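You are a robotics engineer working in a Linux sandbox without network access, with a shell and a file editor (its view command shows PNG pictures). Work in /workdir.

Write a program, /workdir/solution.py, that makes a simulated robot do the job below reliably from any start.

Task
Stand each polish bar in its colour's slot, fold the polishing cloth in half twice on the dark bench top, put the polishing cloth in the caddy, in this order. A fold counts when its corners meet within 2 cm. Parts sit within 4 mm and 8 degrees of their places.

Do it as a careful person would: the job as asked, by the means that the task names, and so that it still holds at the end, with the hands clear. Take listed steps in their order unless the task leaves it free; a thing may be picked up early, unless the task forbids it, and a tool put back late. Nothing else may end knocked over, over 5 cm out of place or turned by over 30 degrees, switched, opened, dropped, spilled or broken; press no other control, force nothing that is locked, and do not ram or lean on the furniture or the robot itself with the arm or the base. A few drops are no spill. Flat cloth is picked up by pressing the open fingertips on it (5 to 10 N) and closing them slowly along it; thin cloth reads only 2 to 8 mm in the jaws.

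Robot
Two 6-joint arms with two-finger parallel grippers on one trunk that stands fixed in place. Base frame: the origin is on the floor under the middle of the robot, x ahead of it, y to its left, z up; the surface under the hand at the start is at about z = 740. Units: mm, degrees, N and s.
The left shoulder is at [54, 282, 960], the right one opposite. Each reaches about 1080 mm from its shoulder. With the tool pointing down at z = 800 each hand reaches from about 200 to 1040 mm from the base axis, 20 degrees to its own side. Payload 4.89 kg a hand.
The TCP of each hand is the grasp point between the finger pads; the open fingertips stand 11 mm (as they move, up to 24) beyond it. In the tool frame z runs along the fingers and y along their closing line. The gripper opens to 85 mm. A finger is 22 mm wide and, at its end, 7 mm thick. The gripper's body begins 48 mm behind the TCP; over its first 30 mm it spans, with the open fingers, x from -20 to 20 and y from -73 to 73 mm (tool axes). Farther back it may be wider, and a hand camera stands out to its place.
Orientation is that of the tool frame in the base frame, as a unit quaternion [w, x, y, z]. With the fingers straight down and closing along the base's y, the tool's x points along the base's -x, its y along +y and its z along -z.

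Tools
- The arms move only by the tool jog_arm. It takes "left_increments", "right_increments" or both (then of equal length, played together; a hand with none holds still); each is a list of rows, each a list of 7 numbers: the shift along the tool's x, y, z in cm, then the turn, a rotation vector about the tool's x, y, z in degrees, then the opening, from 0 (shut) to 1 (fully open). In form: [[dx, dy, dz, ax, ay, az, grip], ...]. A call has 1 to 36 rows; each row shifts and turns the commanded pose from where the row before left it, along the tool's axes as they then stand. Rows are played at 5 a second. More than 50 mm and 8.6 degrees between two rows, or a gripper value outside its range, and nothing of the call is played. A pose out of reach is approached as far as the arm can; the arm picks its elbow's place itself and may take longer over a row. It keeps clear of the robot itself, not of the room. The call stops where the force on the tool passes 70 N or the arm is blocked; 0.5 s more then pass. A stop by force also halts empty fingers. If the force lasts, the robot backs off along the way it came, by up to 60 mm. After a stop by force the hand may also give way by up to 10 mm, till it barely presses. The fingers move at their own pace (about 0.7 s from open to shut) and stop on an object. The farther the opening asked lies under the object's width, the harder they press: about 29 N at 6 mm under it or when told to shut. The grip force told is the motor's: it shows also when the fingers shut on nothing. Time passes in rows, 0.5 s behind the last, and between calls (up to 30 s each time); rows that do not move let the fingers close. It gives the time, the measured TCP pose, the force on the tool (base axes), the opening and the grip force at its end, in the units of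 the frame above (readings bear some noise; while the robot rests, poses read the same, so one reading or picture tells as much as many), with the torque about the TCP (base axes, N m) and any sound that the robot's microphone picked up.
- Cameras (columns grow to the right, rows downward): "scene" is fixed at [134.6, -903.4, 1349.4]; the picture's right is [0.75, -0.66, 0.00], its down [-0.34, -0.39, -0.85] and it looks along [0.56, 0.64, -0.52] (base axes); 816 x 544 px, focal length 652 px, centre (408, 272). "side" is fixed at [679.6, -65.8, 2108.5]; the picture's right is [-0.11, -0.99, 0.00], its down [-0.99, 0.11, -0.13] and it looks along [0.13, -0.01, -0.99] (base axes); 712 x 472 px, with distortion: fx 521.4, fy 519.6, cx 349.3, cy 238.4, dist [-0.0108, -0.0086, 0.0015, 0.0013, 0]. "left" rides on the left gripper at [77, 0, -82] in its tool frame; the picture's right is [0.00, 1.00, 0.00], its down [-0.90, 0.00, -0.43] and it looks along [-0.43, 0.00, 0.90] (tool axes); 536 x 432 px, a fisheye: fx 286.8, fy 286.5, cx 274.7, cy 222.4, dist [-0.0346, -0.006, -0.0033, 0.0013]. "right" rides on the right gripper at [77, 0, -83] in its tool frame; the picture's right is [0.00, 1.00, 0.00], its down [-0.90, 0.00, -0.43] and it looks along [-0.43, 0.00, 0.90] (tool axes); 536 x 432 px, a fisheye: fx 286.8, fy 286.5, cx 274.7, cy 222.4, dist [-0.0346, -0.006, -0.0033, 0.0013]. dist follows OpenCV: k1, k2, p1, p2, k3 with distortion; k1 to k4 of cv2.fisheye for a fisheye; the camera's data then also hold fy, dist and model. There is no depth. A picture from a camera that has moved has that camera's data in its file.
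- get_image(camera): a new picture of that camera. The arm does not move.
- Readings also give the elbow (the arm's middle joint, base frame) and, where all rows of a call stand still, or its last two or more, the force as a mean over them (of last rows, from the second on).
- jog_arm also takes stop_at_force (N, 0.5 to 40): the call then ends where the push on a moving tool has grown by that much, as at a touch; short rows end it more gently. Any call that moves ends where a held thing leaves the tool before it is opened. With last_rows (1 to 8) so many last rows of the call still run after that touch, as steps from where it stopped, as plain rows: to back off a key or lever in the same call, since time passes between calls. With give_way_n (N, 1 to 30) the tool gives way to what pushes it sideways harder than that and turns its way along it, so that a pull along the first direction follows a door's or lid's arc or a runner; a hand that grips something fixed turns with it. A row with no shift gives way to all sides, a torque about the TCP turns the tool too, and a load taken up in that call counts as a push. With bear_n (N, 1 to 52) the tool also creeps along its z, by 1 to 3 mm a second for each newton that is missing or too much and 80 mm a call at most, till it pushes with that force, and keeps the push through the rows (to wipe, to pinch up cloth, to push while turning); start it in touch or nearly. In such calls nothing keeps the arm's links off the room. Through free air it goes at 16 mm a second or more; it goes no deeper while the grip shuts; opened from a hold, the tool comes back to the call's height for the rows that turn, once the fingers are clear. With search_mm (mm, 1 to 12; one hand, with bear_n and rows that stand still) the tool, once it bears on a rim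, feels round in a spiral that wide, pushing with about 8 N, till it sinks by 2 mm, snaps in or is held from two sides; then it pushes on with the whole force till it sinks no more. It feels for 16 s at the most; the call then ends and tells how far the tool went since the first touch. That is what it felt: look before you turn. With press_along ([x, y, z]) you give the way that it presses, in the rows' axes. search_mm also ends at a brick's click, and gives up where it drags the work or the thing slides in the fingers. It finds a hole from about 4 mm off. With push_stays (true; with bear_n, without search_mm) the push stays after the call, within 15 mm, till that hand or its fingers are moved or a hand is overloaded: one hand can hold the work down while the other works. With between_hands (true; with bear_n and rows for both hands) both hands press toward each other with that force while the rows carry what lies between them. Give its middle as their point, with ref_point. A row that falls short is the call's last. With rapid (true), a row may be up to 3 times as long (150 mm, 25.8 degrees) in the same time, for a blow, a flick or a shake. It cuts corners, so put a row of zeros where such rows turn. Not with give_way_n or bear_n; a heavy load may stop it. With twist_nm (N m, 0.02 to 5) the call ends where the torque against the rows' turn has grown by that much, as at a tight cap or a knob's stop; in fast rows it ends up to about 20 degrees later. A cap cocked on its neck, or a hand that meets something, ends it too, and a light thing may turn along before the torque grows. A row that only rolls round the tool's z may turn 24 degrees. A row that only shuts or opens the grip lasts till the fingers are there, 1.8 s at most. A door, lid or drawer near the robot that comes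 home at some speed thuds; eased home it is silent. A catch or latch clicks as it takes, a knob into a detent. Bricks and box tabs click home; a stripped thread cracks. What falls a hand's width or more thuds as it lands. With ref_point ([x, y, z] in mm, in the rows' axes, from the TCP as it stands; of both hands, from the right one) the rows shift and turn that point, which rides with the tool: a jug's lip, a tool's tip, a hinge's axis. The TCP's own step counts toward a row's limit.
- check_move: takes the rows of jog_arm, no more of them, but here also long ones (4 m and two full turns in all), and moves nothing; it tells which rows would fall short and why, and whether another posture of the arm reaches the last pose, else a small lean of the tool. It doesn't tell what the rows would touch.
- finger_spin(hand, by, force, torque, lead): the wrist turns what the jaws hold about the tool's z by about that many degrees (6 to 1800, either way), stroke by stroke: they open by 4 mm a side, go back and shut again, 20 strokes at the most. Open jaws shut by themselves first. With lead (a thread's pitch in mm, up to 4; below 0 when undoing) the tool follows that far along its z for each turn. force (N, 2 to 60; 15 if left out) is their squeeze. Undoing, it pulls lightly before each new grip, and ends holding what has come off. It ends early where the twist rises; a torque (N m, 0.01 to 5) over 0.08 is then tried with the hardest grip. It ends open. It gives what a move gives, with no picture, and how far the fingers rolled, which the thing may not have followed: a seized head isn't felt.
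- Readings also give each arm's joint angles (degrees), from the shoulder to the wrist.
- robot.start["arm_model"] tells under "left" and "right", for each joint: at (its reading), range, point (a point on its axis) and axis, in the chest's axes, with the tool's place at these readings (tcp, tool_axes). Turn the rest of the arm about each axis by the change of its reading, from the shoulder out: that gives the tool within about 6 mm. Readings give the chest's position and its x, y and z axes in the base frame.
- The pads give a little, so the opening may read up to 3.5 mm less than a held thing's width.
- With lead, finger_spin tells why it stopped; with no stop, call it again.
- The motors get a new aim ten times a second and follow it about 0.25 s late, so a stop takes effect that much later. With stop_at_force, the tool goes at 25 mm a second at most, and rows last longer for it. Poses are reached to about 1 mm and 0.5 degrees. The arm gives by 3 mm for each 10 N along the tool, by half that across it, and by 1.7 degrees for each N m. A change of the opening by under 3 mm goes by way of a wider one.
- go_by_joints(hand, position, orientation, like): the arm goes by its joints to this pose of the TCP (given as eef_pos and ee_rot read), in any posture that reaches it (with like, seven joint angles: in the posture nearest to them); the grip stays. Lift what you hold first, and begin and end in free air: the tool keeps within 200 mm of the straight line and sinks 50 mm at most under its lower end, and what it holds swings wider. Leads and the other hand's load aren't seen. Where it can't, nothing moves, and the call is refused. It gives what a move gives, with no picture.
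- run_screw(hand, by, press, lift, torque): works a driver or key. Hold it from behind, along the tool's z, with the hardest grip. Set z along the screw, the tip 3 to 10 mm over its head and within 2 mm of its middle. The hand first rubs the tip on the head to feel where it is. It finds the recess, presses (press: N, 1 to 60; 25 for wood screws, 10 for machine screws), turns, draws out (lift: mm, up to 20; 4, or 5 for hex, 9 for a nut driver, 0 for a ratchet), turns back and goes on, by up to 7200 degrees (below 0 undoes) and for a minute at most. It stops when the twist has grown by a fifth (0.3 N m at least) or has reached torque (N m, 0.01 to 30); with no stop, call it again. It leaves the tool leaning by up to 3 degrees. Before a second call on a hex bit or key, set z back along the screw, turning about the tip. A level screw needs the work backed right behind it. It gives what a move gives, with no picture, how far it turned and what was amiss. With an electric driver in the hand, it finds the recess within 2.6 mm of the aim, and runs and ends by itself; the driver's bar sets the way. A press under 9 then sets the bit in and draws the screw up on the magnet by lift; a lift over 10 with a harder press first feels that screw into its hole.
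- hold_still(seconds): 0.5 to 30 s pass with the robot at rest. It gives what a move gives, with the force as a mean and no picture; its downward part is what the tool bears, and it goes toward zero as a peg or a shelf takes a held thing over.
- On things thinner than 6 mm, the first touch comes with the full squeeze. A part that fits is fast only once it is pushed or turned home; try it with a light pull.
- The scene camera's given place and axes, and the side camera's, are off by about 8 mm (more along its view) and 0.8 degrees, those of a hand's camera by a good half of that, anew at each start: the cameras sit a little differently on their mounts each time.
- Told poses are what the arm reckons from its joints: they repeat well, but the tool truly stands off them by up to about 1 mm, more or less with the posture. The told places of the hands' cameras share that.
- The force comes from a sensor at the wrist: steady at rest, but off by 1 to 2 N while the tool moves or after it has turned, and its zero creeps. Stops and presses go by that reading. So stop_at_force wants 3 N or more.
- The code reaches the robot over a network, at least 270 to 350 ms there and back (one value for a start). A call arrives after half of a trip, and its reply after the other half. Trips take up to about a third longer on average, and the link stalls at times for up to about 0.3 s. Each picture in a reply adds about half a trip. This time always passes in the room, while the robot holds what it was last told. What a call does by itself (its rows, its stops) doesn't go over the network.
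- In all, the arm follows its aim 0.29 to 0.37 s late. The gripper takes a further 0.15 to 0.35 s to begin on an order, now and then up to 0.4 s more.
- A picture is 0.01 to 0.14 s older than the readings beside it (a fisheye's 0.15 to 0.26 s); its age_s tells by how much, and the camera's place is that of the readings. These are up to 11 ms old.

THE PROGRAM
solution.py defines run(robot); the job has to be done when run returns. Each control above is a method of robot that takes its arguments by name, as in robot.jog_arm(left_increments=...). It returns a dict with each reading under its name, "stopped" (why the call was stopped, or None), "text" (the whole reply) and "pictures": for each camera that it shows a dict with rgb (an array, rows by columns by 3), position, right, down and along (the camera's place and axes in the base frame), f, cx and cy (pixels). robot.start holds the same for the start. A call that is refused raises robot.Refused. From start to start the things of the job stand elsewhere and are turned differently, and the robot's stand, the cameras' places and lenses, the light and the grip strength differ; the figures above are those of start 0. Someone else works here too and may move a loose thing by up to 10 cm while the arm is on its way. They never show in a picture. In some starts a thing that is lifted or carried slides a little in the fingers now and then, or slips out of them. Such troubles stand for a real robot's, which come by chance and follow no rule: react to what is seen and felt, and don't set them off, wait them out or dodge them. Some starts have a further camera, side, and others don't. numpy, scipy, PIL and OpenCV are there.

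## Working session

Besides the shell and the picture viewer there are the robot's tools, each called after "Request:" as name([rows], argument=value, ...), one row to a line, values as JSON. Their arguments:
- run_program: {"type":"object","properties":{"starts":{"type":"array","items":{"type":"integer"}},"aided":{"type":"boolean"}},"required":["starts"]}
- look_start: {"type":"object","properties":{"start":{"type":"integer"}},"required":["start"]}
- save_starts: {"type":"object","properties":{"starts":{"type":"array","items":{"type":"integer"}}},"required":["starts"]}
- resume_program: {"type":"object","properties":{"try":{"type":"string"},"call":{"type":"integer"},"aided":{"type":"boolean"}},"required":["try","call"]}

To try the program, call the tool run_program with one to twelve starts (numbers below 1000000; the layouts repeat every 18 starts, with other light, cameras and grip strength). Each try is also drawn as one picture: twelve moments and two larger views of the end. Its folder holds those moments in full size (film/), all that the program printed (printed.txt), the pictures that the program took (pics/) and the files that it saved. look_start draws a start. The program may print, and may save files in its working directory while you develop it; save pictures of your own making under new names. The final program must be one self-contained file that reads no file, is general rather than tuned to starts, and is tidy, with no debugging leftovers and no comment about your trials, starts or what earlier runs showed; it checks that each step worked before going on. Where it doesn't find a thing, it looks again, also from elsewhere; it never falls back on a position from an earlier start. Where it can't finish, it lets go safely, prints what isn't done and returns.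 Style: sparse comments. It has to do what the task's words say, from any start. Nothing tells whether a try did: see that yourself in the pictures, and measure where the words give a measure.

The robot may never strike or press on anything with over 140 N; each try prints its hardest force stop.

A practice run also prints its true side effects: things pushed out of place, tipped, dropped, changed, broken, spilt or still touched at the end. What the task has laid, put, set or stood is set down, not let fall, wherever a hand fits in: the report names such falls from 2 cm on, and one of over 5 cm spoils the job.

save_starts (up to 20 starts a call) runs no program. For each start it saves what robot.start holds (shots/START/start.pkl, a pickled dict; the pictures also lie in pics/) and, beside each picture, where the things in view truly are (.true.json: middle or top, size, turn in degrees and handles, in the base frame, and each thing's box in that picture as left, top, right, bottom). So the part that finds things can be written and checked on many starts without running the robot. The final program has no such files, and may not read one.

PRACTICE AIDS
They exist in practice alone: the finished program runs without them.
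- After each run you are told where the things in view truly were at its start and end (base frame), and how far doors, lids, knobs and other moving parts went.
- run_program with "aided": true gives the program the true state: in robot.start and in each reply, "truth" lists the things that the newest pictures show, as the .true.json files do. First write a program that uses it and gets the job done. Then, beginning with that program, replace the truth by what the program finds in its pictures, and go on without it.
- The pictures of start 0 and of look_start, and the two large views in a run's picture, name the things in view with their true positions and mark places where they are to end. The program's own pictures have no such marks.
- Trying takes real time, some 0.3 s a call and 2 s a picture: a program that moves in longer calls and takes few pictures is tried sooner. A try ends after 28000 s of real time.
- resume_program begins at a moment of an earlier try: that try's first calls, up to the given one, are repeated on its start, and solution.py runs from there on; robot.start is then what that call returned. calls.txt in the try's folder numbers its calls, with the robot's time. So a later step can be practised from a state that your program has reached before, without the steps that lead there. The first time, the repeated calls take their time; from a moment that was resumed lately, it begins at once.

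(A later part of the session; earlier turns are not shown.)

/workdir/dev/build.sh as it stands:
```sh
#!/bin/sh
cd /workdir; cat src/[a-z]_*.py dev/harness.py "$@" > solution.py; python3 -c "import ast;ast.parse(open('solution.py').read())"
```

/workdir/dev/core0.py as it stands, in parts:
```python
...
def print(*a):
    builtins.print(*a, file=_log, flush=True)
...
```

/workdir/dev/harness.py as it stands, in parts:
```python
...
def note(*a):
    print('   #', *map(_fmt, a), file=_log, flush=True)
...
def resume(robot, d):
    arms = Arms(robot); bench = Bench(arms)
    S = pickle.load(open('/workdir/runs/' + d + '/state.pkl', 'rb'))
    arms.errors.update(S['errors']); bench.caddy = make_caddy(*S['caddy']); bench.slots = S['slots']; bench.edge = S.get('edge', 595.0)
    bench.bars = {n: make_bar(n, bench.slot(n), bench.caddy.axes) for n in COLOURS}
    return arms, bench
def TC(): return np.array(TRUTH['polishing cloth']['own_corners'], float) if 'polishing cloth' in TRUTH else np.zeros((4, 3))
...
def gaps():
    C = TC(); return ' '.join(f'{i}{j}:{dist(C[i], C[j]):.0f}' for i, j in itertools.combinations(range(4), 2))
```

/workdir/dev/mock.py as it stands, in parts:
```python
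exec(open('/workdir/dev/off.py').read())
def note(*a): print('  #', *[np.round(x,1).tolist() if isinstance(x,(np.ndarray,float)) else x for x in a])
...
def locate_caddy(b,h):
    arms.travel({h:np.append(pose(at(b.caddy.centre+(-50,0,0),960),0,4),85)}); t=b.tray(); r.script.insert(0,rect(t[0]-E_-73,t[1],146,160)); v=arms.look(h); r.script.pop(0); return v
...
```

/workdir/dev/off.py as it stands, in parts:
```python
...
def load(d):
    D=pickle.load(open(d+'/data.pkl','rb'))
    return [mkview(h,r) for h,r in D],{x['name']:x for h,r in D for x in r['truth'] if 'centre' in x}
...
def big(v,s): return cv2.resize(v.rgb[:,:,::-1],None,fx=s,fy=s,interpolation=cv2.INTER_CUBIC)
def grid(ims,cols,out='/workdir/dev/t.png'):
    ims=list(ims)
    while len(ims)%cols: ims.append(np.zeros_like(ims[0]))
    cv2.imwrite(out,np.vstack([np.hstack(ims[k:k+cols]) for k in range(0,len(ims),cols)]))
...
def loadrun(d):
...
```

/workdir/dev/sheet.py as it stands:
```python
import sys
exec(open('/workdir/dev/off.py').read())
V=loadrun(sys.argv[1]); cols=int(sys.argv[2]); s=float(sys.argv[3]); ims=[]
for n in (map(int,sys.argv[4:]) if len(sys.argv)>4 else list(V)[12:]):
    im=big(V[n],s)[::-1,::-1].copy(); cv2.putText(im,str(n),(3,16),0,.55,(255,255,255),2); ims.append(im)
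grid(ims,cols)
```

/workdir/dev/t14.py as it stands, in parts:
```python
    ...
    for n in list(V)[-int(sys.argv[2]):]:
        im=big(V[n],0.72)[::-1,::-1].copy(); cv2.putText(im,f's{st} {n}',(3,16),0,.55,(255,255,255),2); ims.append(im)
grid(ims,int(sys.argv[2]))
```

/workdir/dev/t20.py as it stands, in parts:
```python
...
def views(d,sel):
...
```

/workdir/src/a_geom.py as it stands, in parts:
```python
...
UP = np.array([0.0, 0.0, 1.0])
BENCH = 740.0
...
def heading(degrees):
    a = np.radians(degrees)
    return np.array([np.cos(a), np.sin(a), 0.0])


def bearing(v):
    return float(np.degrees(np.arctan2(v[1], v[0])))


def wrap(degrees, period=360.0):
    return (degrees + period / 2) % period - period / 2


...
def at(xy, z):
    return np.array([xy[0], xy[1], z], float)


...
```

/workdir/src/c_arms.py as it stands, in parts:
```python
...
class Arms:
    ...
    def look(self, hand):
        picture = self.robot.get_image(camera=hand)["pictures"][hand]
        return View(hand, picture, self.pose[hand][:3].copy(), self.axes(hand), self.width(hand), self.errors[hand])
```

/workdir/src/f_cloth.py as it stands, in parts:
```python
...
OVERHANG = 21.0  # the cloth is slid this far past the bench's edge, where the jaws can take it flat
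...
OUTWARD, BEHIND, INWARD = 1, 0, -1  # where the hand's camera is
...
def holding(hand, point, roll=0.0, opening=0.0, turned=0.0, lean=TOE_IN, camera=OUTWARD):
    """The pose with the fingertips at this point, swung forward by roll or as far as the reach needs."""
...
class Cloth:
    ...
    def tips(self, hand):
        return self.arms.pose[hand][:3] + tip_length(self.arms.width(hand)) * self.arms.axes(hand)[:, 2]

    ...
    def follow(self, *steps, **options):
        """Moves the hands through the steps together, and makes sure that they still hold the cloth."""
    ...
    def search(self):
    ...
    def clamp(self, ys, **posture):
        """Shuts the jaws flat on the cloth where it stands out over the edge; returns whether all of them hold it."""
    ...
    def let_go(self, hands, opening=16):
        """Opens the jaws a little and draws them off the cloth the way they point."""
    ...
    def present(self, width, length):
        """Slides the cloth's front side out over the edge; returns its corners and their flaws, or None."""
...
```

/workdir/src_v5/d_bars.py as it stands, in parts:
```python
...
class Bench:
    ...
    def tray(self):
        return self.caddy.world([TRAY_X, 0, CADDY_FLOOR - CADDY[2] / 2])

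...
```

View /workdir/dev/t.png

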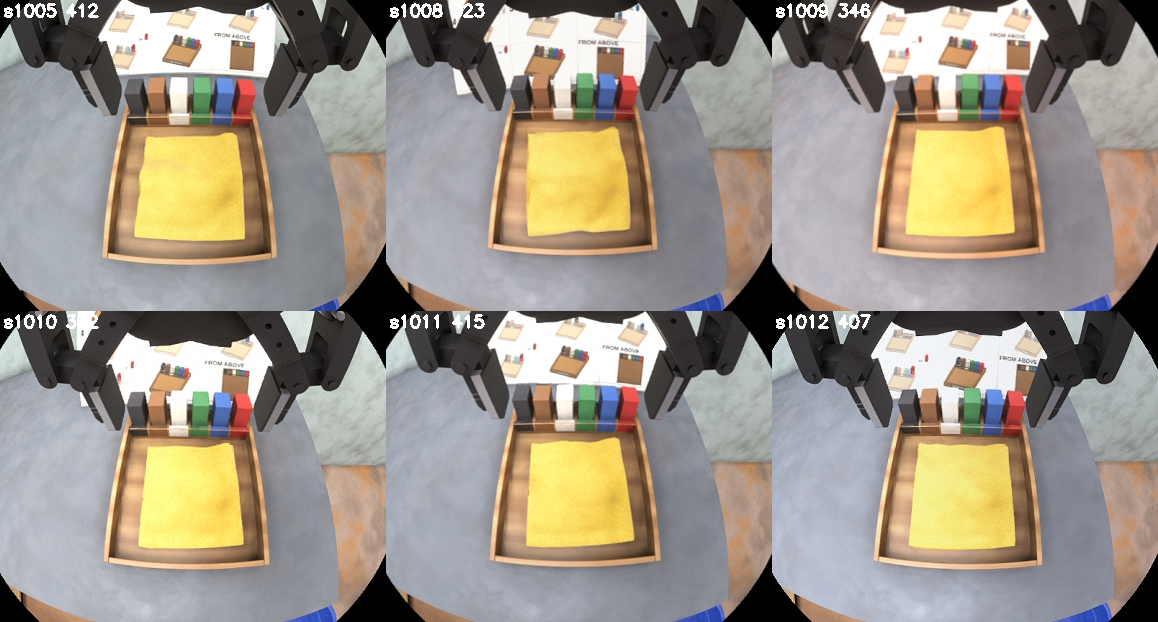

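```bash
cd /workdir; ls runs | sed 's/_start.*//' | uniq -c | tr '\n' ' '; echo; for d in runs/01[5-9]* runs/02[0-4]*; do l=$(grep -a "IN TRAY\|in tray\|FINAL" $d/log.txt | tail -1 | cut -c1-190); [ -n "$l" ] && echo "$d $l"; done; for v in src_v3 src_v4; do echo == $v; grep -n "def " $v/f_cloth.py | tail -14; done
```

```text
      1 003       2 004       6 005       8 006       6 007       6 008       6 009       8 010       1 011      12 012      12 013       1 014       1 015       1 016       1 017       8 018       8 019      12 020       8 021       1 022       1 023       1 024       8 025 
runs/018_start0    # IN TRAY [[739.0, -292.0, 749.0], [753.0, -287.0, 761.0], [739.0, -293.0, 753.0], [742.0, -288.0, 749.0]] 01:19 02:4 03:5 12:17 13:16 23:7
runs/018_start1    # IN TRAY [[749.0, -368.0, 749.0], [744.0, -341.0, 755.0], [739.0, -344.0, 753.0], [749.0, -341.0, 749.0]] 01:28 02:26 03:27 12:6 13:8 23:11
runs/018_start2    # IN TRAY [[739.0, -349.0, 749.0], [743.0, -342.0, 753.0], [734.0, -347.0, 757.0], [744.0, -343.0, 749.0]] 01:9 02:10 03:8 12:11 13:4 23:13
runs/018_start3    # IN TRAY [[743.0, -343.0, 749.0], [744.0, -343.0, 770.0], [738.0, -346.0, 765.0], [745.0, -337.0, 757.0]] 01:21 02:17 03:10 12:8 13:14 23:14
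runs/018_start4    # IN TRAY [[740.0, -300.0, 754.0], [753.0, -289.0, 775.0], [737.0, -294.0, 769.0], [742.0, -293.0, 762.0]] 01:27 02:16 03:11 12:18 13:17 23:9
runs/018_start5    # IN TRAY [[736.0, -246.0, 749.0], [743.0, -241.0, 761.0], [732.0, -242.0, 749.0], [741.0, -240.0, 749.0]] 01:15 02:6 03:8 12:16 13:12 23:9
runs/018_start6    # IN TRAY [[740.0, -245.0, 749.0], [742.0, -248.0, 761.0], [738.0, -244.0, 753.0], [740.0, -242.0, 750.0]] 01:13 02:5 03:3 12:10 13:13 23:4
runs/019_start11    # IN TRAY [[894.0, -394.0, 760.0], [892.0, -396.0, 759.0], [894.0, -405.0, 752.0], [881.0, -423.0, 749.0]] 01:3 02:14 03:34 12:12 13:31 23:22
runs/019_start14    # IN TRAY [[876.0, -224.0, 749.0], [808.0, -298.0, 759.0], [893.0, -242.0, 751.0], [890.0, -253.0, 749.0]] 01:101 02:25 03:32 12:102 13:94 23:12
runs/021_start12    # IN TRAY [[738.0, -254.0, 756.0], [734.0, -262.0, 749.0], [738.0, -255.0, 750.0], [741.0, -255.0, 752.0]] 01:11 02:6 03:5 12:8 13:10 23:4
runs/021_start13    # IN TRAY [[734.0, -358.0, 763.0], [732.0, -367.0, 749.0], [733.0, -356.0, 749.0], [734.0, -358.0, 751.0]] 01:17 02:14 03:12 12:11 13:9 23:3
runs/021_start16    # IN TRAY [[733.0, -265.0, 749.0], [746.0, -253.0, 752.0], [743.0, -255.0, 753.0], [744.0, -252.0, 753.0]] 01:18 02:15 03:17 12:4 13:2 23:3
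runs/021_start7    # IN TRAY [[797.0, -347.0, 754.0], [799.0, -348.0, 753.0], [794.0, -349.0, 752.0], [792.0, -356.0, 749.0]] 01:2 02:4 03:11 12:5 13:11 23:8
runs/021_start9    # IN TRAY [[788.0, -300.0, 754.0], [788.0, -310.0, 749.0], [791.0, -299.0, 750.0], [792.0, -302.0, 752.0]] 01:11 02:5 03:5 12:11 13:9 23:4
runs/022_start10    # IN TRAY [[949.0, -310.0, 749.0], [942.0, -298.0, 758.0], [944.0, -297.0, 755.0], [948.0, -303.0, 750.0]] 01:17 02:15 03:7 12:4 13:11 23:9
runs/023_start10    # IN TRAY [[793.0, -300.0, 757.0], [796.0, -305.0, 749.0], [798.0, -301.0, 749.0], [795.0, -299.0, 751.0]] 01:10 02:9 03:6 12:4 13:6 23:4
runs/024_start8    # IN TRAY [[725.0, -149.0, 761.0], [724.0, -155.0, 749.0], [725.0, -147.0, 749.0], [725.0, -148.0, 756.0]] 01:13 02:12 03:5 12:8 13:10 23:7
== src_v3
31:def find_room(bench, views):
49:    def __init__(self, hand, point, closing, flip, lean, opening):
53:    def pose(self, lift=0.0, width=None):
61:def plan_pinch(bench, hand, edge, inward, flap, turned=0.0, swerves=(0, 20, -20, 40, -40)):
77:def hand_gap(p, q):
82:def pinch_cloth(arms, pinches, lift=30.0):
97:def holds_cloth(arms, hand):
101:def let_go(arms, hands, opening=56, lift=70):
106:def lay_from_one(bench, pinch):
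118:def lay_from_two(bench, pinches):
126:    def both(centre, z, width, share=1.0, yaws=last):
130:    def follow(*steps, **options):
146:def pair_pinches(bench, tips):
158:def fold(bench, pinches, goals, floor, roll=0.0, sweep=0.0):
== src_v4
153:    def line(self, x, height, span, roll=0.0, y=None):
158:    def draw_on(self, span, length, far):
163:    def lay_down(self, span, far):
166:    def lay_from_one(self):
176:    def lay_from_two(self):
192:    def spread(self):
216:    def present(self, width):
233:    def fold(self, width, length=None, tolerance=np.inf):
269:    def check_fold(self, width, length):
276:    def turn_strip(self, shape):
284:    def put_away(self, width, length):
294:        def over(way, ahead, height, roll):
297:        def ease(way):
318:    def pack(self):
```

```bash
cd /workdir; cat runs/025_start1008/printed.txt | head -30; tail -5 runs/025_start1008/calls.txt; python3 - <<'E'
import pickle
f=open('/workdir/runs/025_start1008/views.pkl','rb')
while True:
    try: v=pickle.load(f)
    except EOFError: break
for t in v['truth']: print(t)
E
```

```text
The bars stand in their slots and the folded cloth lies in the caddy.
320 679.2 s jog_arm
321 681.0 s jog_arm
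322 683.3 s jog_arm
323 683.6 s get_image
324 687.7 s jog_arm
{'name': 'black polish bar', 'centre': [952.0, -284.0, 785.0], 'size': [26.0, 36.0, 75.0], 'yaw': 90.0, 'tilt': 0, 'foot_top_z': [748.0, 823.0]}
{'name': 'brown polish bar', 'centre': [953.0, -318.0, 785.0], 'size': [26.0, 36.0, 75.0], 'yaw': 89.0, 'tilt': 0, 'foot_top_z': [748.0, 823.0]}
{'name': 'white polish bar', 'centre': [952.0, -353.0, 785.0], 'size': [26.0, 36.0, 75.0], 'yaw': -90.0, 'tilt': 0, 'foot_top_z': [748.0, 823.0]}
{'name': 'green polish bar', 'centre': [953.0, -388.0, 785.0], 'size': [26.0, 36.0, 75.0], 'yaw': 91.0, 'tilt': 0, 'foot_top_z': [748.0, 823.0]}
{'name': 'blue polish bar', 'centre': [953.0, -423.0, 785.0], 'size': [26.0, 36.0, 75.0], 'yaw': 90.0, 'tilt': 0, 'foot_top_z': [748.0, 823.0]}
{'name': 'red polish bar', 'centre': [952.0, -458.0, 785.0], 'size': [26.0, 36.0, 75.0], 'yaw': -89.0, 'tilt': 0, 'foot_top_z': [748.0, 823.0]}
{'name': 'polishing cloth', 'centre': [820.0, -374.0, 754.0], 'corners': [[741.0, -450.0, 749.0], [903.0, -438.0, 765.0], [896.0, -294.0, 756.0], [731.0, -310.0, 749.0]], 'top_z': 768.0, 'own_corners': [[903.0, -308.0, 749.0], [884.0, -299.0, 760.0], [896.0, -294.0, 756.0], [897.0, -302.0, 749.0]], 'lies_open': 0.26}
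{'name': 'dark bench top', 'top': [945.0, -40.0, 740.0], 'size': [1190.0, 690.0], 'yaw': -90.0}
{'name': 'caddy', 'top': [820.0, -370.0, 748.0], 'size': [208.0, 212.0], 'yaw': -90.0}
{'name': 'caddy', 'centre': [843.0, -370.0, 758.0], 'size': [224.0, 274.0, 36.0], 'yaw': -90.0, 'tilt': 0, 'foot_top_z': [740.0, 776.0]}
{'name': 'leaflet', 'centre': [1120.0, -308.0, 873.0], 'size': [420.0, 193.0, 265.0], 'yaw': -88.0, 'tilt': 0, 'foot_top_z': [740.0, 1005.0]}
```

```bash
cd /workdir; python3 dev/sheet.py runs/025_start1008 3 0.8 246 253 254 264 273 323
```

```text
(no output)
```

View /workdir/dev/t.png

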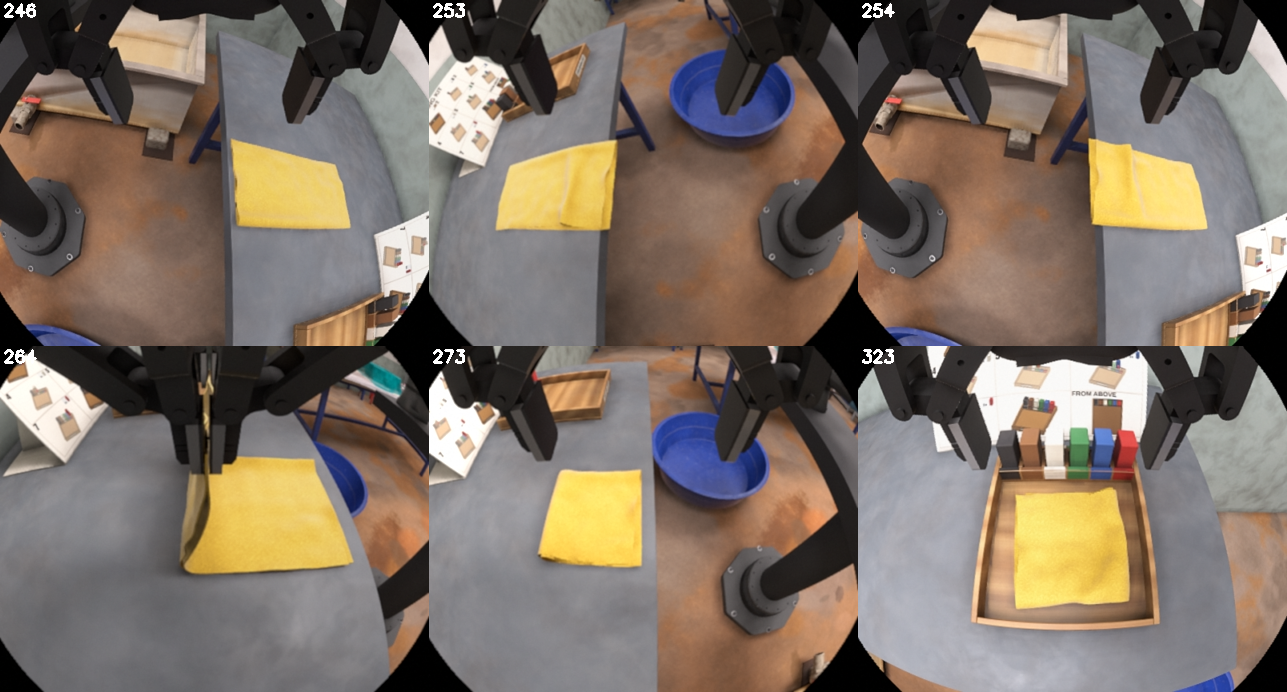

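```bash
cd /workdir; for d in runs/025_start100[589] runs/025_start101[012] runs/025_start1001 runs/023* runs/024*; do echo == $d; grep -a -B14 -m1 "IN TRAY" $d/log.txt | grep -a "t=" | cut -c1-140 | head -6; done
```

```text
== runs/025_start1005
[401] t=854/2290 r n=5 p=[560.0,16.7,753.1] F=[4.2,-0.9,0.8] w=70.0 gf=0.1  
[402] t=856/2291 r n=5 p=[628.5,16.6,752.6] F=[4.0,-0.6,0.3] w=70.0 gf=0.1  
[403] t=859/2296 r n=6 p=[620.7,16.7,756.8] F=[4.9,-0.8,0.8] w=4.1 gf=35.4  
[405] t=865/2334 r n=24 p=[869.9,-158.0,924.5] F=[1.8,-1.0,1.5] w=3.7 gf=36.3  
[406] t=871/2366 r n=25 p=[870.1,-376.9,790.2] F=[2.1,-0.7,2.0] w=3.7 gf=35.8  
[407] t=873/2373 r n=3 p=[870.5,-379.3,781.9] F=[0.0,-1.6,5.2] w=4.1 gf=36.1 {'stop_at_force': 6} 
== runs/025_start1008
[312] t=657/2079 r n=5 p=[512.5,-1.1,752.4] F=[-5.3,6.4,6.2] w=70.3 gf=0.0  
[313] t=659/2081 r n=5 p=[578.7,-2.1,753.4] F=[-5.6,6.4,5.9] w=70.3 gf=0.0  
[314] t=661/2087 r n=6 p=[571.9,-1.9,756.1] F=[-4.6,6.6,5.5] w=8.8 gf=30.9  
[316] t=668/2133 r n=25 p=[819.1,-208.3,925.9] F=[-4.6,5.1,0.5] w=3.1 gf=30.4  
[317] t=674/2174 r n=25 p=[821.5,-428.6,789.2] F=[-5.3,2.8,3.8] w=3.1 gf=30.6  
[318] t=676/2183 r n=2 p=[820.4,-429.3,783.9] F=[0.1,0.7,2.9] w=3.5 gf=30.4 {'stop_at_force': 6} stopped in row 2 (right hand): the force on
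== runs/025_start1009
[335] t=673/1941 r n=5 p=[509.6,7.8,752.5] F=[-2.4,-1.0,-5.9] w=70.4 gf=0.1  
[336] t=675/1944 r n=5 p=[577.8,8.2,752.5] F=[-3.3,-1.7,-6.2] w=70.4 gf=0.0  
[337] t=677/1955 r n=6 p=[569.6,8.7,757.0] F=[-2.0,-1.3,-6.1] w=4.4 gf=30.0  
[339] t=684/2020 r n=28 p=[816.7,-259.0,926.5] F=[-1.8,-0.4,-2.5] w=4.0 gf=29.7  
[340] t=690/2055 r n=25 p=[817.7,-479.9,791.1] F=[-1.5,0.4,-2.5] w=4.0 gf=30.3  
[341] t=691/2062 r n=3 p=[817.8,-479.1,780.1] F=[0.2,-0.6,1.4] w=4.4 gf=29.9 {'stop_at_force': 6} 
== runs/025_start1010
[341] t=697/2083 r n=5 p=[510.7,6.1,752.3] F=[-1.7,-2.0,0.7] w=70.3 gf=0.0  
[342] t=699/2084 r n=5 p=[577.7,5.5,752.5] F=[-1.4,-1.7,0.8] w=70.3 gf=0.1  
[343] t=701/2089 r n=6 p=[570.6,5.3,756.0] F=[-1.5,-1.8,1.0] w=4.6 gf=30.0  
[345] t=708/2123 r n=28 p=[816.8,-255.8,926.5] F=[-1.5,-0.1,0.1] w=4.2 gf=30.1  
[346] t=714/2154 r n=25 p=[815.5,-477.2,787.9] F=[-1.1,-0.9,0.5] w=4.2 gf=29.6  
[347] t=716/2158 r n=2 p=[815.4,-477.7,780.2] F=[0.4,-0.1,0.4] w=4.2 gf=30.2 {'stop_at_force': 6} 
== runs/025_start1011
[404] t=835/2361 r n=5 p=[511.7,1.4,753.3] F=[2.6,-4.2,0.4] w=70.1 gf=0.1  
[405] t=837/2363 r n=5 p=[578.7,1.8,752.0] F=[2.9,-2.9,-0.1] w=70.1 gf=0.1  
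[406] t=839/2370 r n=6 p=[571.5,1.6,756.2] F=[3.5,-3.6,-0.4] w=4.5 gf=23.5  
[408] t=846/2401 r n=28 p=[817.6,-258.5,925.4] F=[0.4,-2.0,0.3] w=4.0 gf=22.9  
[409] t=852/2427 r n=25 p=[819.7,-477.4,789.5] F=[0.8,-2.6,0.6] w=4.0 gf=22.8  
[410] t=854/2433 r n=2 p=[818.8,-478.0,779.8] F=[-0.4,-0.7,1.3] w=4.0 gf=22.8 {'stop_at_force': 6} 
== runs/025_start1012
[396] t=809/2381 r n=5 p=[511.2,10.8,752.2] F=[-2.1,-2.3,9.7] w=70.1 gf=0.0  
[397] t=811/2383 r n=5 p=[577.1,10.1,753.0] F=[-1.7,-2.3,8.8] w=70.1 gf=0.1  
[398] t=814/2388 r n=6 p=[570.2,10.5,756.6] F=[-0.9,-1.8,9.0] w=4.0 gf=36.0  
[400] t=820/2423 r n=26 p=[817.8,-204.8,924.2] F=[-1.1,-0.9,3.7] w=4.0 gf=35.9  
[401] t=826/2456 r n=25 p=[812.0,-425.2,790.1] F=[-0.1,-1.7,4.9] w=4.0 gf=36.0  
[402] t=828/2465 r n=3 p=[811.8,-426.4,781.0] F=[-0.5,-0.5,2.5] w=4.0 gf=35.5 {'stop_at_force': 6} 
== runs/025_start1001
[400] t=880/2852 r n=5 p=[511.1,18.5,752.3] F=[6.6,1.7,5.2] w=70.5 gf=0.0  
[401] t=882/2855 r n=5 p=[578.3,17.5,752.3] F=[6.1,1.4,4.5] w=70.5 gf=0.0  
[402] t=884/2863 r n=6 p=[570.2,18.3,756.4] F=[6.8,1.6,5.2] w=4.9 gf=26.9  
[404] t=891/2907 r n=25 p=[818.1,-168.0,946.1] F=[2.3,-0.9,1.8] w=4.3 gf=27.2  
[405] t=897/2949 r n=26 p=[818.6,-389.9,790.9] F=[3.3,0.6,2.3] w=4.3 gf=26.5  
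[406] t=898/2958 r n=3 p=[819.1,-390.1,781.1] F=[0.8,-1.1,5.1] w=4.3 gf=26.6 {'stop_at_force': 6} 
== runs/023_start10
[92] t=691/600 r n=25 p=[867.3,-210.0,926.1] F=[-1.1,-0.8,0.4] w=4.0 gf=24.1  
[94] t=698/648 r n=25 p=[868.2,-435.1,788.7] F=[-0.9,0.1,0.5] w=4.0 gf=23.5  
[95] t=699/658 r n=2 p=[868.6,-436.0,780.4] F=[0.0,-0.2,2.2] w=4.4 gf=24.2 {'stop_at_force': 6} 
[97] t=702/673 r n=4 p=[867.5,-435.4,782.7] F=[-0.2,0.3,-0.4] w=22.4 gf=0.1  
[98] t=704/681 r n=4 p=[869.3,-459.3,802.2] F=[0.3,0.2,-0.5] w=22.4 gf=0.0  
[99] t=705/682 r n=4 p=[867.8,-465.3,868.6] F=[0.3,0.1,0.0] w=22.4 gf=0.1  
== runs/024_start8
[138] t=668/929 r n=24 p=[807.3,-51.2,926.3] F=[7.0,-3.3,0.8] w=4.2 gf=40.6  
[140] t=675/966 r n=25 p=[805.8,-276.9,790.4] F=[8.5,-1.6,1.6] w=3.4 gf=40.7  
[141] t=676/976 r n=3 p=[808.1,-277.4,781.1] F=[0.4,-1.2,3.4] w=4.2 gf=40.5 {'stop_at_force': 6} 
[143] t=678/990 r n=4 p=[807.0,-276.9,782.4] F=[0.1,-0.3,-0.5] w=22.0 gf=0.1  
[144] t=680/995 r n=4 p=[807.8,-300.6,802.7] F=[-0.3,-0.3,-0.4] w=22.0 gf=0.1  
[145] t=682/996 r n=4 p=[808.1,-308.0,868.9] F=[0.0,-0.3,-1.0] w=22.0 gf=0.0  
```

```bash
cd /workdir; sed -n '/IN TRAY/,$p' runs/025_start1001/log.txt | cut -c1-200; python3 - <<'E'
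exec(open('/workdir/dev/off.py').read())
ims=[]
for st,n in ((1005,404),(1008,315),(1009,338),(1010,344),(1011,407),(1012,399)):
    V=loadrun(f'runs/025_start{st}')
    im=big(V[n],0.75)[::-1,::-1].copy(); cv2.putText(im,f's{st} {n}',(3,16),0,.55,(255,255,255),2); ims.append(im)
grid(ims,3)
E
```

```text
   # IN TRAY -13.87 [[892.0, -242.0, 757.0], [892.0, -242.0, 750.0], [886.0, -243.0, 750.0], [893.0, -248.0, 749.0]] 01:7 02:9 03:10 12:6 13:6 23:9
   # CHECK [155.7, 172.6] [9.1, 2.9] 0.95 01:7 02:9 03:10 12:6 13:6 23:9 [[892.0, -242.0, 757.0], [892.0, -242.0, 750.0], [886.0, -243.0, 750.0], [893.0, -248.0, 749.0]]
[412] t=911/2992 r n=5 p=[793.2,-354.4,876.7] F=[-1.1,-1.5,0.2] w=60.3 gf=0.0  
[413] t=916/3003 r n=25 p=[793.2,-353.8,770.5] F=[0.0,-0.2,1.9] w=60.3 gf=0.2 {'stop_at_force': 5} stopped in row 24 (right hand): the force on the tool changed by as mu
[414] t=920/3028 r n=14 p=[793.8,-353.2,775.1] F=[-0.9,1.6,8.3] w=11.9 gf=25.0 {'bear_n': 8} 
[415] t=925/3052 r n=18 p=[794.3,-355.2,1167.6] F=[0.0,-0.3,-0.5] w=6.4 gf=9.6  
[416] t=927/3058 l n=3 p=[559.8,479.8,1000.5] F=[-0.7,0.1,1.3] w=85.3 gf=0.1  
[417] t=932/3094 r n=19 p=[629.3,127.4,1196.5] F=[-2.3,1.3,-2.2] w=6.1 gf=8.6  
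[418] t=937/3139 r n=19 p=[940.8,-100.4,842.9] F=[-2.3,0.8,-2.2] w=6.1 gf=8.6  
[419] t=940/3161 l n=12 p=[490.5,83.8,1096.7] F=[-1.1,0.9,0.7] w=85.3 gf=0.0  
[420] look left [([[881,-41,741],[891,-29,743],[899,-31,743],[916,-7,741]],0.09,850.0)]
   # shape 420 20.69 0.09 rss 288
[421] t=943/3184 l n=9 p=[693.3,-114.9,1098.0] F=[-0.9,0.9,0.9] w=85.3 gf=0.1  
[422] look left [([[881,-41,741],[891,-29,743],[899,-31,743],[916,-7,741]],0.09,849.0)]
   # shape 422 12.16 0.09 rss 288
[423] t=947/3210 l n=11 p=[927.5,-43.7,838.9] F=[-0.9,0.7,3.1] w=0.0 gf=19.3  
[424] t=950/3226 l n=3 p=[924.6,-42.6,779.1] F=[-1.4,3.0,1.1] w=0.0 gf=19.5  
[425] t=952/3239 l n=4 p=[925.7,-44.0,767.0] F=[-1.5,1.9,7.3] w=0.0 gf=20.1  
   # press 1.36
[426] t=958/3295 l n=27 p=[621.1,36.1,766.7] F=[0.4,-0.7,7.6] w=0.0 gf=20.4  
[426] t=958/3295 r n=27 p=[617.6,-39.2,837.1] F=[0.3,2.7,-4.2] w=5.2 gf=27.0  
[427] t=960/3306 l n=3 p=[619.5,37.2,830.6] F=[-1.4,0.3,0.4] w=0.0 gf=19.8  
   # Traceback (most recent call last):
  File "solution.py", line 1557, in run
    Cloth(bench).pack()
    ~~~~~~~~~~~~~~~~~^^
  File "solution.py", line 1525, in pack
    self.spread()
    ~~~~~~~~~~~^^
  File "solution.py", line 1348, in spread
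    shape = self.look([hand])
  File "solution.py", line 1231, in look
    self.arms.travel(goals, park=not self.holders)
    ~~~~~~~~~~~~~~~~^^^^^^^^^^^^^^^^^^^^^^^^^^^^^^
  File "solution.py", line 619, in travel
    stop = self.move({hand: self.route(hand, goal, height) for hand, goal in goals.items()}, **options)
  File "solution.py", line 586, in move
    reply = self.robot.jog_arm(**{h + "_increments": c.tolist() for h, c in chunk.items()}, **options)
  File "solution.py", line 1590, in jog_arm
    if time.time() - s.t0 > LIMIT: raise RuntimeError('dev limit')
                                   ^^^^^^^^^^^^^^^^^^^^^^^^^^^^^^^
RuntimeError: dev limit

During handling of the above exception, another exception occurred:

Traceback (most recent call last):
  File "solution.py", line 1615, in run
    main(Spy(robot))
    ~~~~^^^^^^^^^^^^
  File "solution.py", line 1677, in main
    job(robot)
    ~~~^^^^^^^
  File "solution.py", line 1562, in run
    withdraw(bench)
    ~~~~~~~~^^^^^^^
  File "solution.py", line 1544, in withdraw
    arms.travel({hand: raised(over, BENCH + 60)}, BENCH + 100, park=False)
    ~~~~~~~~~~~^^^^^^^^^^^^^^^^^^^^^^^^^^^^^^^^^^^^^^^^^^^^^^^^^^^^^^^^^^^
  File "solution.py", line 619, in travel
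    stop = self.move({hand: self.route(hand, goal, height) for hand, goal in goals.items()}, **options)
  File "solution.py", line 586, in move
    reply = self.robot.jog_arm(**{h + "_increments": c.tolist() for h, c in chunk.items()}, **options)
  File "solution.py", line 1590, in jog_arm
    if time.time() - s.t0 > LIMIT: raise RuntimeError('dev limit')
                                   ^^^^^^^^^^^^^^^^^^^^^^^^^^^^^^^
RuntimeError: dev limit
```

View /workdir/dev/t.png

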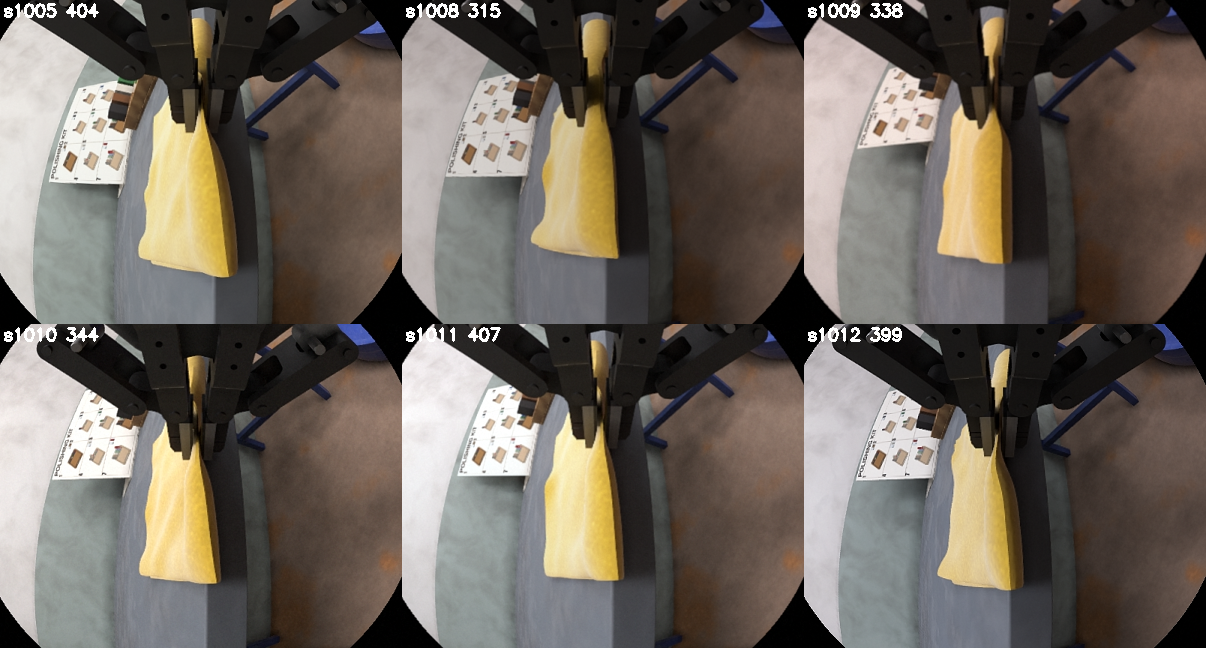

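```bash
cd /workdir; cat > dev/t24.py <<'E'
import re,glob,sys,numpy as np
for d in sorted(glob.glob('runs/01[89]*')+glob.glob('runs/02*')):
    L=open(d+'/log.txt').read().split('\n'); last=None; out=[]; tows=[]
    for i,l in enumerate(L):
        if l.strip().startswith('# press'):
            m=re.search(r' w=([\d.]+)',L[i-1]); tows.append(('O' if float(m[1])>50 else 'c')*len(l.split()[2:]))
        if 'INTOOL' in l or 'stretched' in l: last=None
        m=re.match(r'\[(\d+)\] look \w+ \[\((.*)\)\]',l)
        if m:
            C,o,top=eval(m[2]); C=np.array(C,float)
            G=np.linalg.norm(C[:,None,:2]-C[None,:,:2],axis=-1); pairs=(G<25)
            if last is not None and len(tows)==1 and last[0].sum()>=8:
                ch=np.abs(G-last[1])[last[0]].max()
                out.append(f"{tows[0]}{'4' if last[0].sum()==16 else ''}:{ch:.0f}"+(f"^{top-740:.0f}" if top>last[2]+5 else ''))
            last=(pairs,G,top); tows=[]
    if out: print(d[5:],' '.join(out))
E
python3 dev/t24.py
```

```text
018_start0 cc:1 c:2 c4:4
018_start1 cc:1 c:1 c4:4
018_start2 cc:2 c:0 c4:2
018_start3 c4:5
018_start4 cc:1 c:2 c4:5
018_start5 cc:2 c:5 c4:3
018_start6 c4:4
019_start11 cc:0 c:1 c4:1
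019_start14 cc:1 c:1 c4:4
021_start10 cc:0 c:0 c:0 c:1 c:5
021_start12 cc:1 O:1 O4:1 O4:1 O4:1
021_start13 cc:1 O:1 O:1 O4:2 O4:2 O4:1
021_start15 cc:0 c:0 c:7 c:2 c:3
021_start16 cc:4 O:1 O4:3 O4:2 O4:1
021_start7 cc:1 O:0 O:1 O4:2 O4:1 O4:1
021_start9 cc:0 O:1 O4:3 O4:2 O4:1
022_start10 O:2 O:2 O:1 O4:2 O4:1 O4:1
023_start10 O:3^21 O:0 O:1 O4:1 O4:1 O4:0
024_start8 O:2^34 O:1 O:1 O:1 O4:1 O4:1 O4:1
025_start1001 cc:2 O:1 O:1 O4:2 O4:1
025_start1005 cc:1 O:0 O:1 O4:2 O4:1 O4:2
025_start1008 cc:2 O:10^23 O4:2 O4:2 O4:0
025_start1009 cc:1 O:1 O:1 O4:1 O4:1 O4:1
025_start1010 cc:3 O:2 O:1 O4:2 O4:1 O4:1
025_start1011 cc:1 O:1 O:1 O4:2 O4:1 O4:1 O4:0 O4:1 O4:1
025_start1012 cc:0 O:1 O:1 O4:1 O4:1 O4:0
```

```bash
cd /workdir; cat dev/m8.py; sed -n '/^\[39[2-9]\]/p;/^\[40[0-3]\]/p' runs/025_start1005/log.txt | cut -c1-150; cat > dev/m10.py <<'E'
def snapshot(c, tag):
    c.arms.look(c.inner)
    note('SNAP', tag, 'w', c.arms.width(c.inner), (TC() - TC()[0]).astype(int), TC()[0] - c.tips(c.inner), gaps())
def main(robot):
    arms, bench = resume(robot, '025_start1005')
    c = Cloth(bench); hand = c.inner; c.near = np.array([bench.edge - 20, 15.0])
    width, length = 166.9, 148.6
    front = c.present(width, length)
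    c.clamp({hand: front[0][:, 1].mean()}, lean=0, camera=INWARD)
    snapshot(c, 'clamped')
    here, free = c.tips(hand), length - OVERHANG
    way = max(wrap(bench.caddy.yaw + np.array([90, -90])), key=lambda a: c.side * heading(a)[1])
    def held(point, roll, turned=0.0):
        return {hand: holding(hand, point, roll, 0, turned, 0, INWARD)}
    def over(ahead, height, roll):
        return held(bench.tray() + (ahead + length / 2 - free + 6) * heading(way) + height * UP, roll, way)
    for k, (p, step) in enumerate([(held(here + (8, 0, 40), 55), 20), (held(here + (35, 0, 125), 25), 20), (held(here + (70, 0, free + 40), 0), 20), (over(210, free + 25, 0), 20),
            (over(195, free + 5, 5), 12), (over(125, free - 30, 20), 12), (over(55, 70, 30), 12), (over(12, 38, 30), 12), (over(0, 20, 26), 12)]):
        c.follow(p, step=step); snapshot(c, k)
    c.follow(over(0, 10, 26), step=5, stop_at_force=6)
    c.let_go([hand], 22)
    snapshot(c, 'end')
    locate_caddy(bench, hand)
E
sh dev/build.sh dev/m10.py
```

```text
def main(robot):
    arms, bench = resume(robot, f'021_start{START}')
    c = Cloth(bench); C = TC(); c.near = np.array([C[:, 0].min() if len(C) else 640, C[:, 1].mean()])
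    if START == 8:
        c.near = np.array([600., 155.])
        c.finish(c.fold(CLOTH.mean(), tolerance=30))
    else:
        c.finish((dist(C[0], C[1]), 328.))
[392] t=832/2257 l n=17 p=[560.8,479.6,1001.1] F=[-0.7,-0.3,0.6] w=85.3 gf=0.1  
[392] t=832/2257 r n=17 p=[685.1,19.9,826.3] F=[1.5,-0.6,2.1] w=85.3 gf=0.0  
[393] t=834/2259 r n=3 p=[684.5,18.9,768.7] F=[2.0,-1.3,2.0] w=85.3 gf=0.0  
[394] t=836/2263 r n=4 p=[685.2,19.3,753.9] F=[1.3,-1.6,5.4] w=85.3 gf=0.2  
[395] t=837/2268 r n=2 p=[680.7,18.4,753.6] F=[4.5,-0.6,8.7] w=85.7 gf=0.5  
[396] t=838/2273 r n=3 p=[678.1,17.2,817.8] F=[1.9,-0.9,1.5] w=85.3 gf=0.1  
[397] t=843/2278 l n=19 p=[490.2,109.7,977.3] F=[-0.3,-0.5,0.6] w=85.3 gf=0.0  
[397] t=843/2278 r n=19 p=[490.6,-72.4,978.0] F=[0.3,0.8,0.5] w=85.3 gf=0.1  
[398] look left [([[762,-67,741],[766,-66,750],[767,-67,748],[762,-64,743]],0.27,752.0)]
[399] look right [([[762,-67,741],[766,-66,750],[767,-67,748],[762,-64,743]],0.27,752.0)]
[400] t=852/2288 l n=32 p=[558.9,479.3,999.6] F=[-0.5,-0.4,0.3] w=85.3 gf=0.1  
[400] t=852/2288 r n=32 p=[577.1,16.2,862.7] F=[3.6,-1.0,1.9] w=70.0 gf=0.0  
[401] t=854/2290 r n=5 p=[560.0,16.7,753.1] F=[4.2,-0.9,0.8] w=70.0 gf=0.1  
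[402] t=856/2291 r n=5 p=[628.5,16.6,752.6] F=[4.0,-0.6,0.3] w=70.0 gf=0.1  
[403] t=859/2296 r n=6 p=[620.7,16.7,756.8] F=[4.9,-0.8,0.8] w=4.1 gf=35.4  
```

Request:
resume_program(try="025_start1005", call=396, aided=true)

```text
start 1005: the program ran to its end; ended at 946 s after 58 calls; force stops 0; side effects: none; picture: runs/026_start1005/film.png
truly, at the start (base frame, mm): black polish bar middle [743.0, -25.0, 777.0], turned 30.0 degrees; brown polish bar middle [900.0, 209.0, 777.0], turned -39.0 degrees; white polish bar middle [725.0, -234.0, 777.0], turned 171.0 degrees; green polish bar middle [709.0, 146.0, 777.0], turned 23.0 degrees; blue polish bar middle [851.0, -2.0, 777.0], turned 164.0 degrees; red polish bar middle [881.0, 444.0, 777.0], turned -77.0 degrees; polishing cloth middle [978.0, 291.0, 759.0], its own corners [[883.0, 321.0, 748.0], [952.0, 287.0, 741.0], [949.0, 213.0, 741.0], [1045.0, 376.0, 741.0]], 23% lying open; dark bench top top [995.0, 10.0, 740.0], turned -90.0 degrees; caddy top [871.0, -320.0, 748.0], turned -90.0 degrees
truly, at the end (base frame, mm): black polish bar middle [1002.0, -233.0, 785.0], turned -90.0 degrees; brown polish bar middle [1003.0, -269.0, 785.0], turned -90.0 degrees; white polish bar middle [1002.0, -303.0, 785.0], turned 89.0 degrees; green polish bar middle [1003.0, -338.0, 785.0], turned -90.0 degrees; blue polish bar middle [1003.0, -374.0, 785.0], turned 90.0 degrees; red polish bar middle [1003.0, -408.0, 785.0], turned -90.0 degrees; polishing cloth middle [874.0, -322.0, 752.0], its own corners [[958.0, -259.0, 749.0], [954.0, -253.0, 759.0], [959.0, -252.0, 754.0], [951.0, -254.0, 750.0]], 26% lying open; dark bench top top [995.0, 10.0, 740.0], turned -90.0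 degrees; caddy top [870.0, -320.0, 748.0], turned -90.0 degrees; caddy middle [893.0, -320.0, 758.0], turned -90.0 degrees; leaflet middle [1228.0, -305.0, 873.0], turned -91.0 degrees
```

```bash
cd /workdir; grep -a "SNAP\|front" runs/026_start1005/log.txt | cut -c1-200; python3 - <<'E'
exec(open('/workdir/dev/off.py').read())
V=loadrun('runs/026_start1005'); ims=[]
for n in list(V)[-12:]:
    im=big(V[n],0.6)[::-1,::-1].copy(); cv2.putText(im,f'{n}',(3,16),0,.55,(255,255,255),2); ims.append(im)
grid(ims,4)
E
```

```text
   # front [[620.4, 100.3], [619.0, -65.6]] [2.5, 1.5] [[762.0, -67.0, 741.0], [766.0, -66.0, 750.0], [767.0, -67.0, 748.0], [762.0, -64.0, 743.0]]
   # front [[645.9, 101.4], [642.3, -62.9]] [3.2, 2.2] [[779.0, -66.0, 741.0], [783.0, -65.0, 750.0], [784.0, -66.0, 748.0], [779.0, -63.0, 743.0]]
   # front [[625.0, 100.7], [629.1, -64.1]] [2.7, 1.6] [[769.0, -63.0, 741.0], [772.0, -62.0, 750.0], [774.0, -63.0, 748.0], [769.0, -60.0, 743.0]]
   # front [[624.7, 100.6], [623.5, -63.9]] [2.6, 1.5] [[766.0, -65.0, 741.0], [769.0, -65.0, 750.0], [771.0, -65.0, 748.0], [766.0, -62.0, 743.0]]
   # SNAP clamped w 4.80 [[0, 0, 0], [2, 2, 9], [5, 0, 6], [0, 3, 2]] [121.3, -84.0, -5.1] 01:9 02:8 03:4 12:5 13:7 23:7
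   # SNAP 0 w 4.10 [[0, 0, 0], [2, 1, 9], [5, 0, 6], [0, 3, 2]] [104.7, -85.1, -44.7] 01:9 02:8 03:4 12:4 13:8 23:7
   # SNAP 1 w 4.10 [[0, 0, 0], [45, -18, 4], [38, -18, 1], [26, -8, 1]] [-39.6, -50.8, -132.1] 01:49 02:42 03:27 12:8 13:22 23:16
   # SNAP 2 w 4.10 [[0, 0, 0], [74, 5, -10], [35, 0, -13], [20, 6, -8]] [-54.0, -64.6, -121.4] 01:75 02:37 03:22 12:39 13:54 23:17
   # SNAP 3 w 4.10 [[0, 0, 0], [-14, 63, -5], [1, 42, -8], [-5, -1, -1]] [61.9, -30.7, -127.7] 01:65 02:43 03:5 12:26 13:65 23:44
   # SNAP 4 w 4.10 [[0, 0, 0], [-13, 68, -2], [0, 45, -7], [-7, 3, -3]] [64.3, -30.3, -127.9] 01:69 02:46 03:8 12:27 13:65 23:43
   # SNAP 5 w 4.10 [[0, 0, 0], [-3, 36, 2], [-3, 36, 0], [-9, 3, 0]] [73.6, 37.4, -105.0] 01:36 02:36 03:9 12:2 13:34 23:34
   # SNAP 6 w 4.10 [[0, 0, 0], [-4, 7, 9], [0, 7, 6], [-7, 5, 2]] [89.7, 79.7, -69.5] 01:12 02:9 03:9 12:5 13:8 23:8
   # SNAP 7 w 4.10 [[0, 0, 0], [-4, 6, 9], [0, 7, 5], [-7, 5, 2]] [88.9, 103.4, -37.0] 01:12 02:9 03:9 12:6 13:8 23:8
   # SNAP 8 w 4.10 [[0, 0, 0], [-4, 5, 9], [1, 7, 5], [-7, 5, 1]] [88.3, 108.6, -19.5] 01:11 02:9 03:9 12:7 13:9 23:9
   # SNAP end w 22.10 [[0, 0, 0], [-4, 6, 10], [1, 7, 5], [-7, 5, 1]] [88.4, 139.0, -98.6] 01:12 02:9 03:9 12:7 13:10 23:9
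```

View /workdir/dev/t.png

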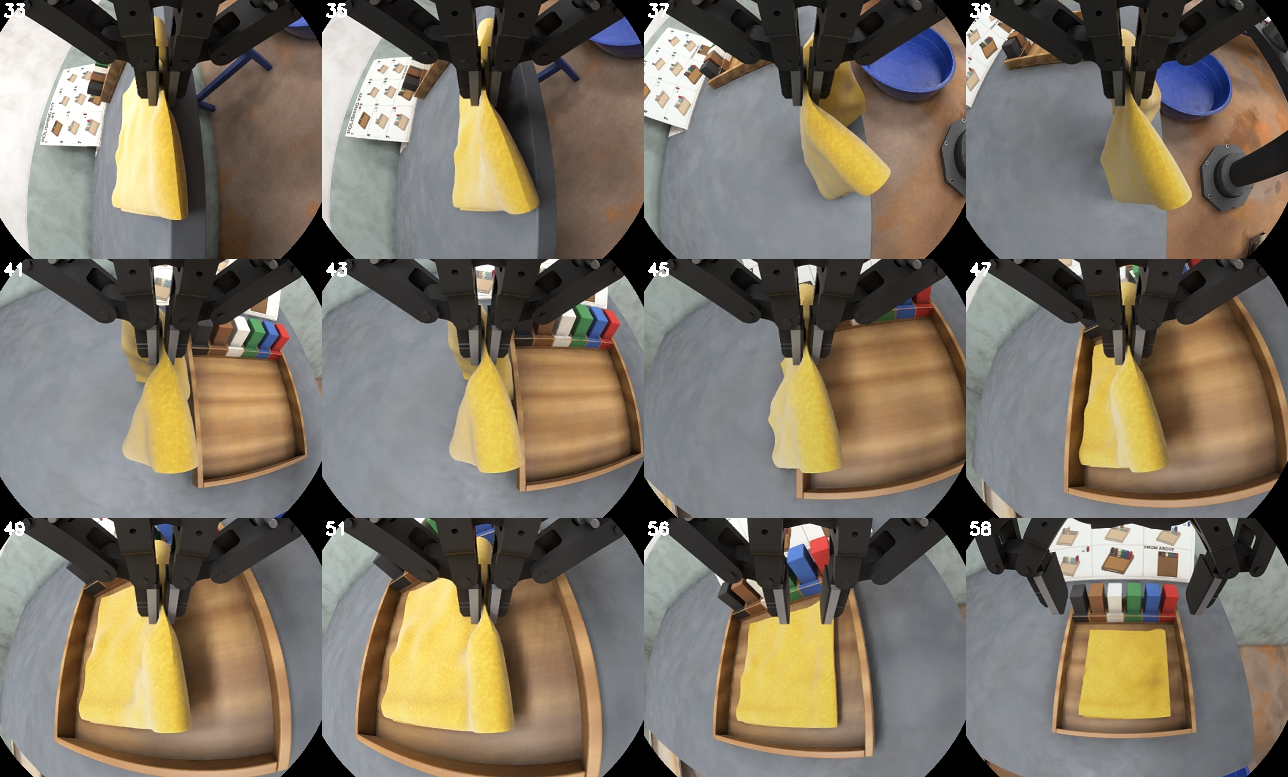

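```bash
cd /workdir; cat > dev/m10.py <<'E'
def snapshot(c, tag):
    c.arms.look(c.inner)
    note('SNAP', tag, 'w', c.arms.width(c.inner), (TC() - TC()[0]).astype(int), TC()[0] - c.tips(c.inner), gaps())
H, FWD, ROLL, R = 78, 42, 35, 58
def main(robot):
    arms, bench = resume(robot, '025_start1005')
    c = Cloth(bench); hand = c.inner; c.near = np.array([bench.edge - 20, 15.0])
    width, length = 166.9, 148.6
    c.clamp({hand: 17.4}, lean=0, camera=INWARD)
    here, free = c.tips(hand), length - OVERHANG
    way = max(wrap(bench.caddy.yaw + np.array([90, -90])), key=lambda a: c.side * heading(a)[1])
    def held(point, roll, turned=0.0):
        return {hand: holding(hand, point, roll, 0, turned, 0, INWARD)}
    def inside(ahead, height):
        return bench.tray() + (ahead + length / 2 - free + 6) * heading(way) + height * UP
    foot = at(here + (FWD + R, 0, 0), BENCH + H)
    swing = bearing(foot - inside(230, 0))
    c.follow(held(here + (8, 0, 35), 55), held(foot - (R, 0, 0), ROLL), step=12); snapshot(c, 'up')
    for part in np.array_split(np.linspace(0, 1, 10)[1:], 3):
        c.follow(*(held(foot - (R + 20 * t) * heading(t * swing), ROLL, t * swing) for t in part), step=12, spin=5); snapshot(c, 'turn')
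    for k, p in enumerate([held(inside(240, H - 8), ROLL, swing), held(inside(180, H - 8), ROLL, way), held(inside(120, H - 8), ROLL, way), held(inside(55, 64), 30, way), held(inside(12, 38), 30, way), held(inside(0, 20), 26, way)]):
        c.follow(p, step=12, spin=5); snapshot(c, k)
    c.follow(held(inside(0, 10), 26, way), step=5, stop_at_force=6)
    c.let_go([hand], 22)
    locate_caddy(bench, hand)
    note('SNAP end', gaps())
E
sh dev/build.sh dev/m10.py; cat > dev/snap.sh <<'E'
#!/bin/sh
cd /workdir; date; d=$(ls -d runs/* | tail -1); grep -a "SNAP\|front\|Trace\|Error" $d/log.txt | sed 's/^ *# SNAP //' | cut -c1-200; python3 - $d <<'P'
import sys
exec(open('/workdir/dev/off.py').read())
V=loadrun(sys.argv[1]); ims=[]
for n in list(V)[-12:]:
    im=big(V[n],0.5)[::-1,::-1].copy(); cv2.putText(im,f'{n}',(3,16),0,.55,(255,255,255),2); ims.append(im)
grid(ims,4)
P
E
```

```text
(no output)
```

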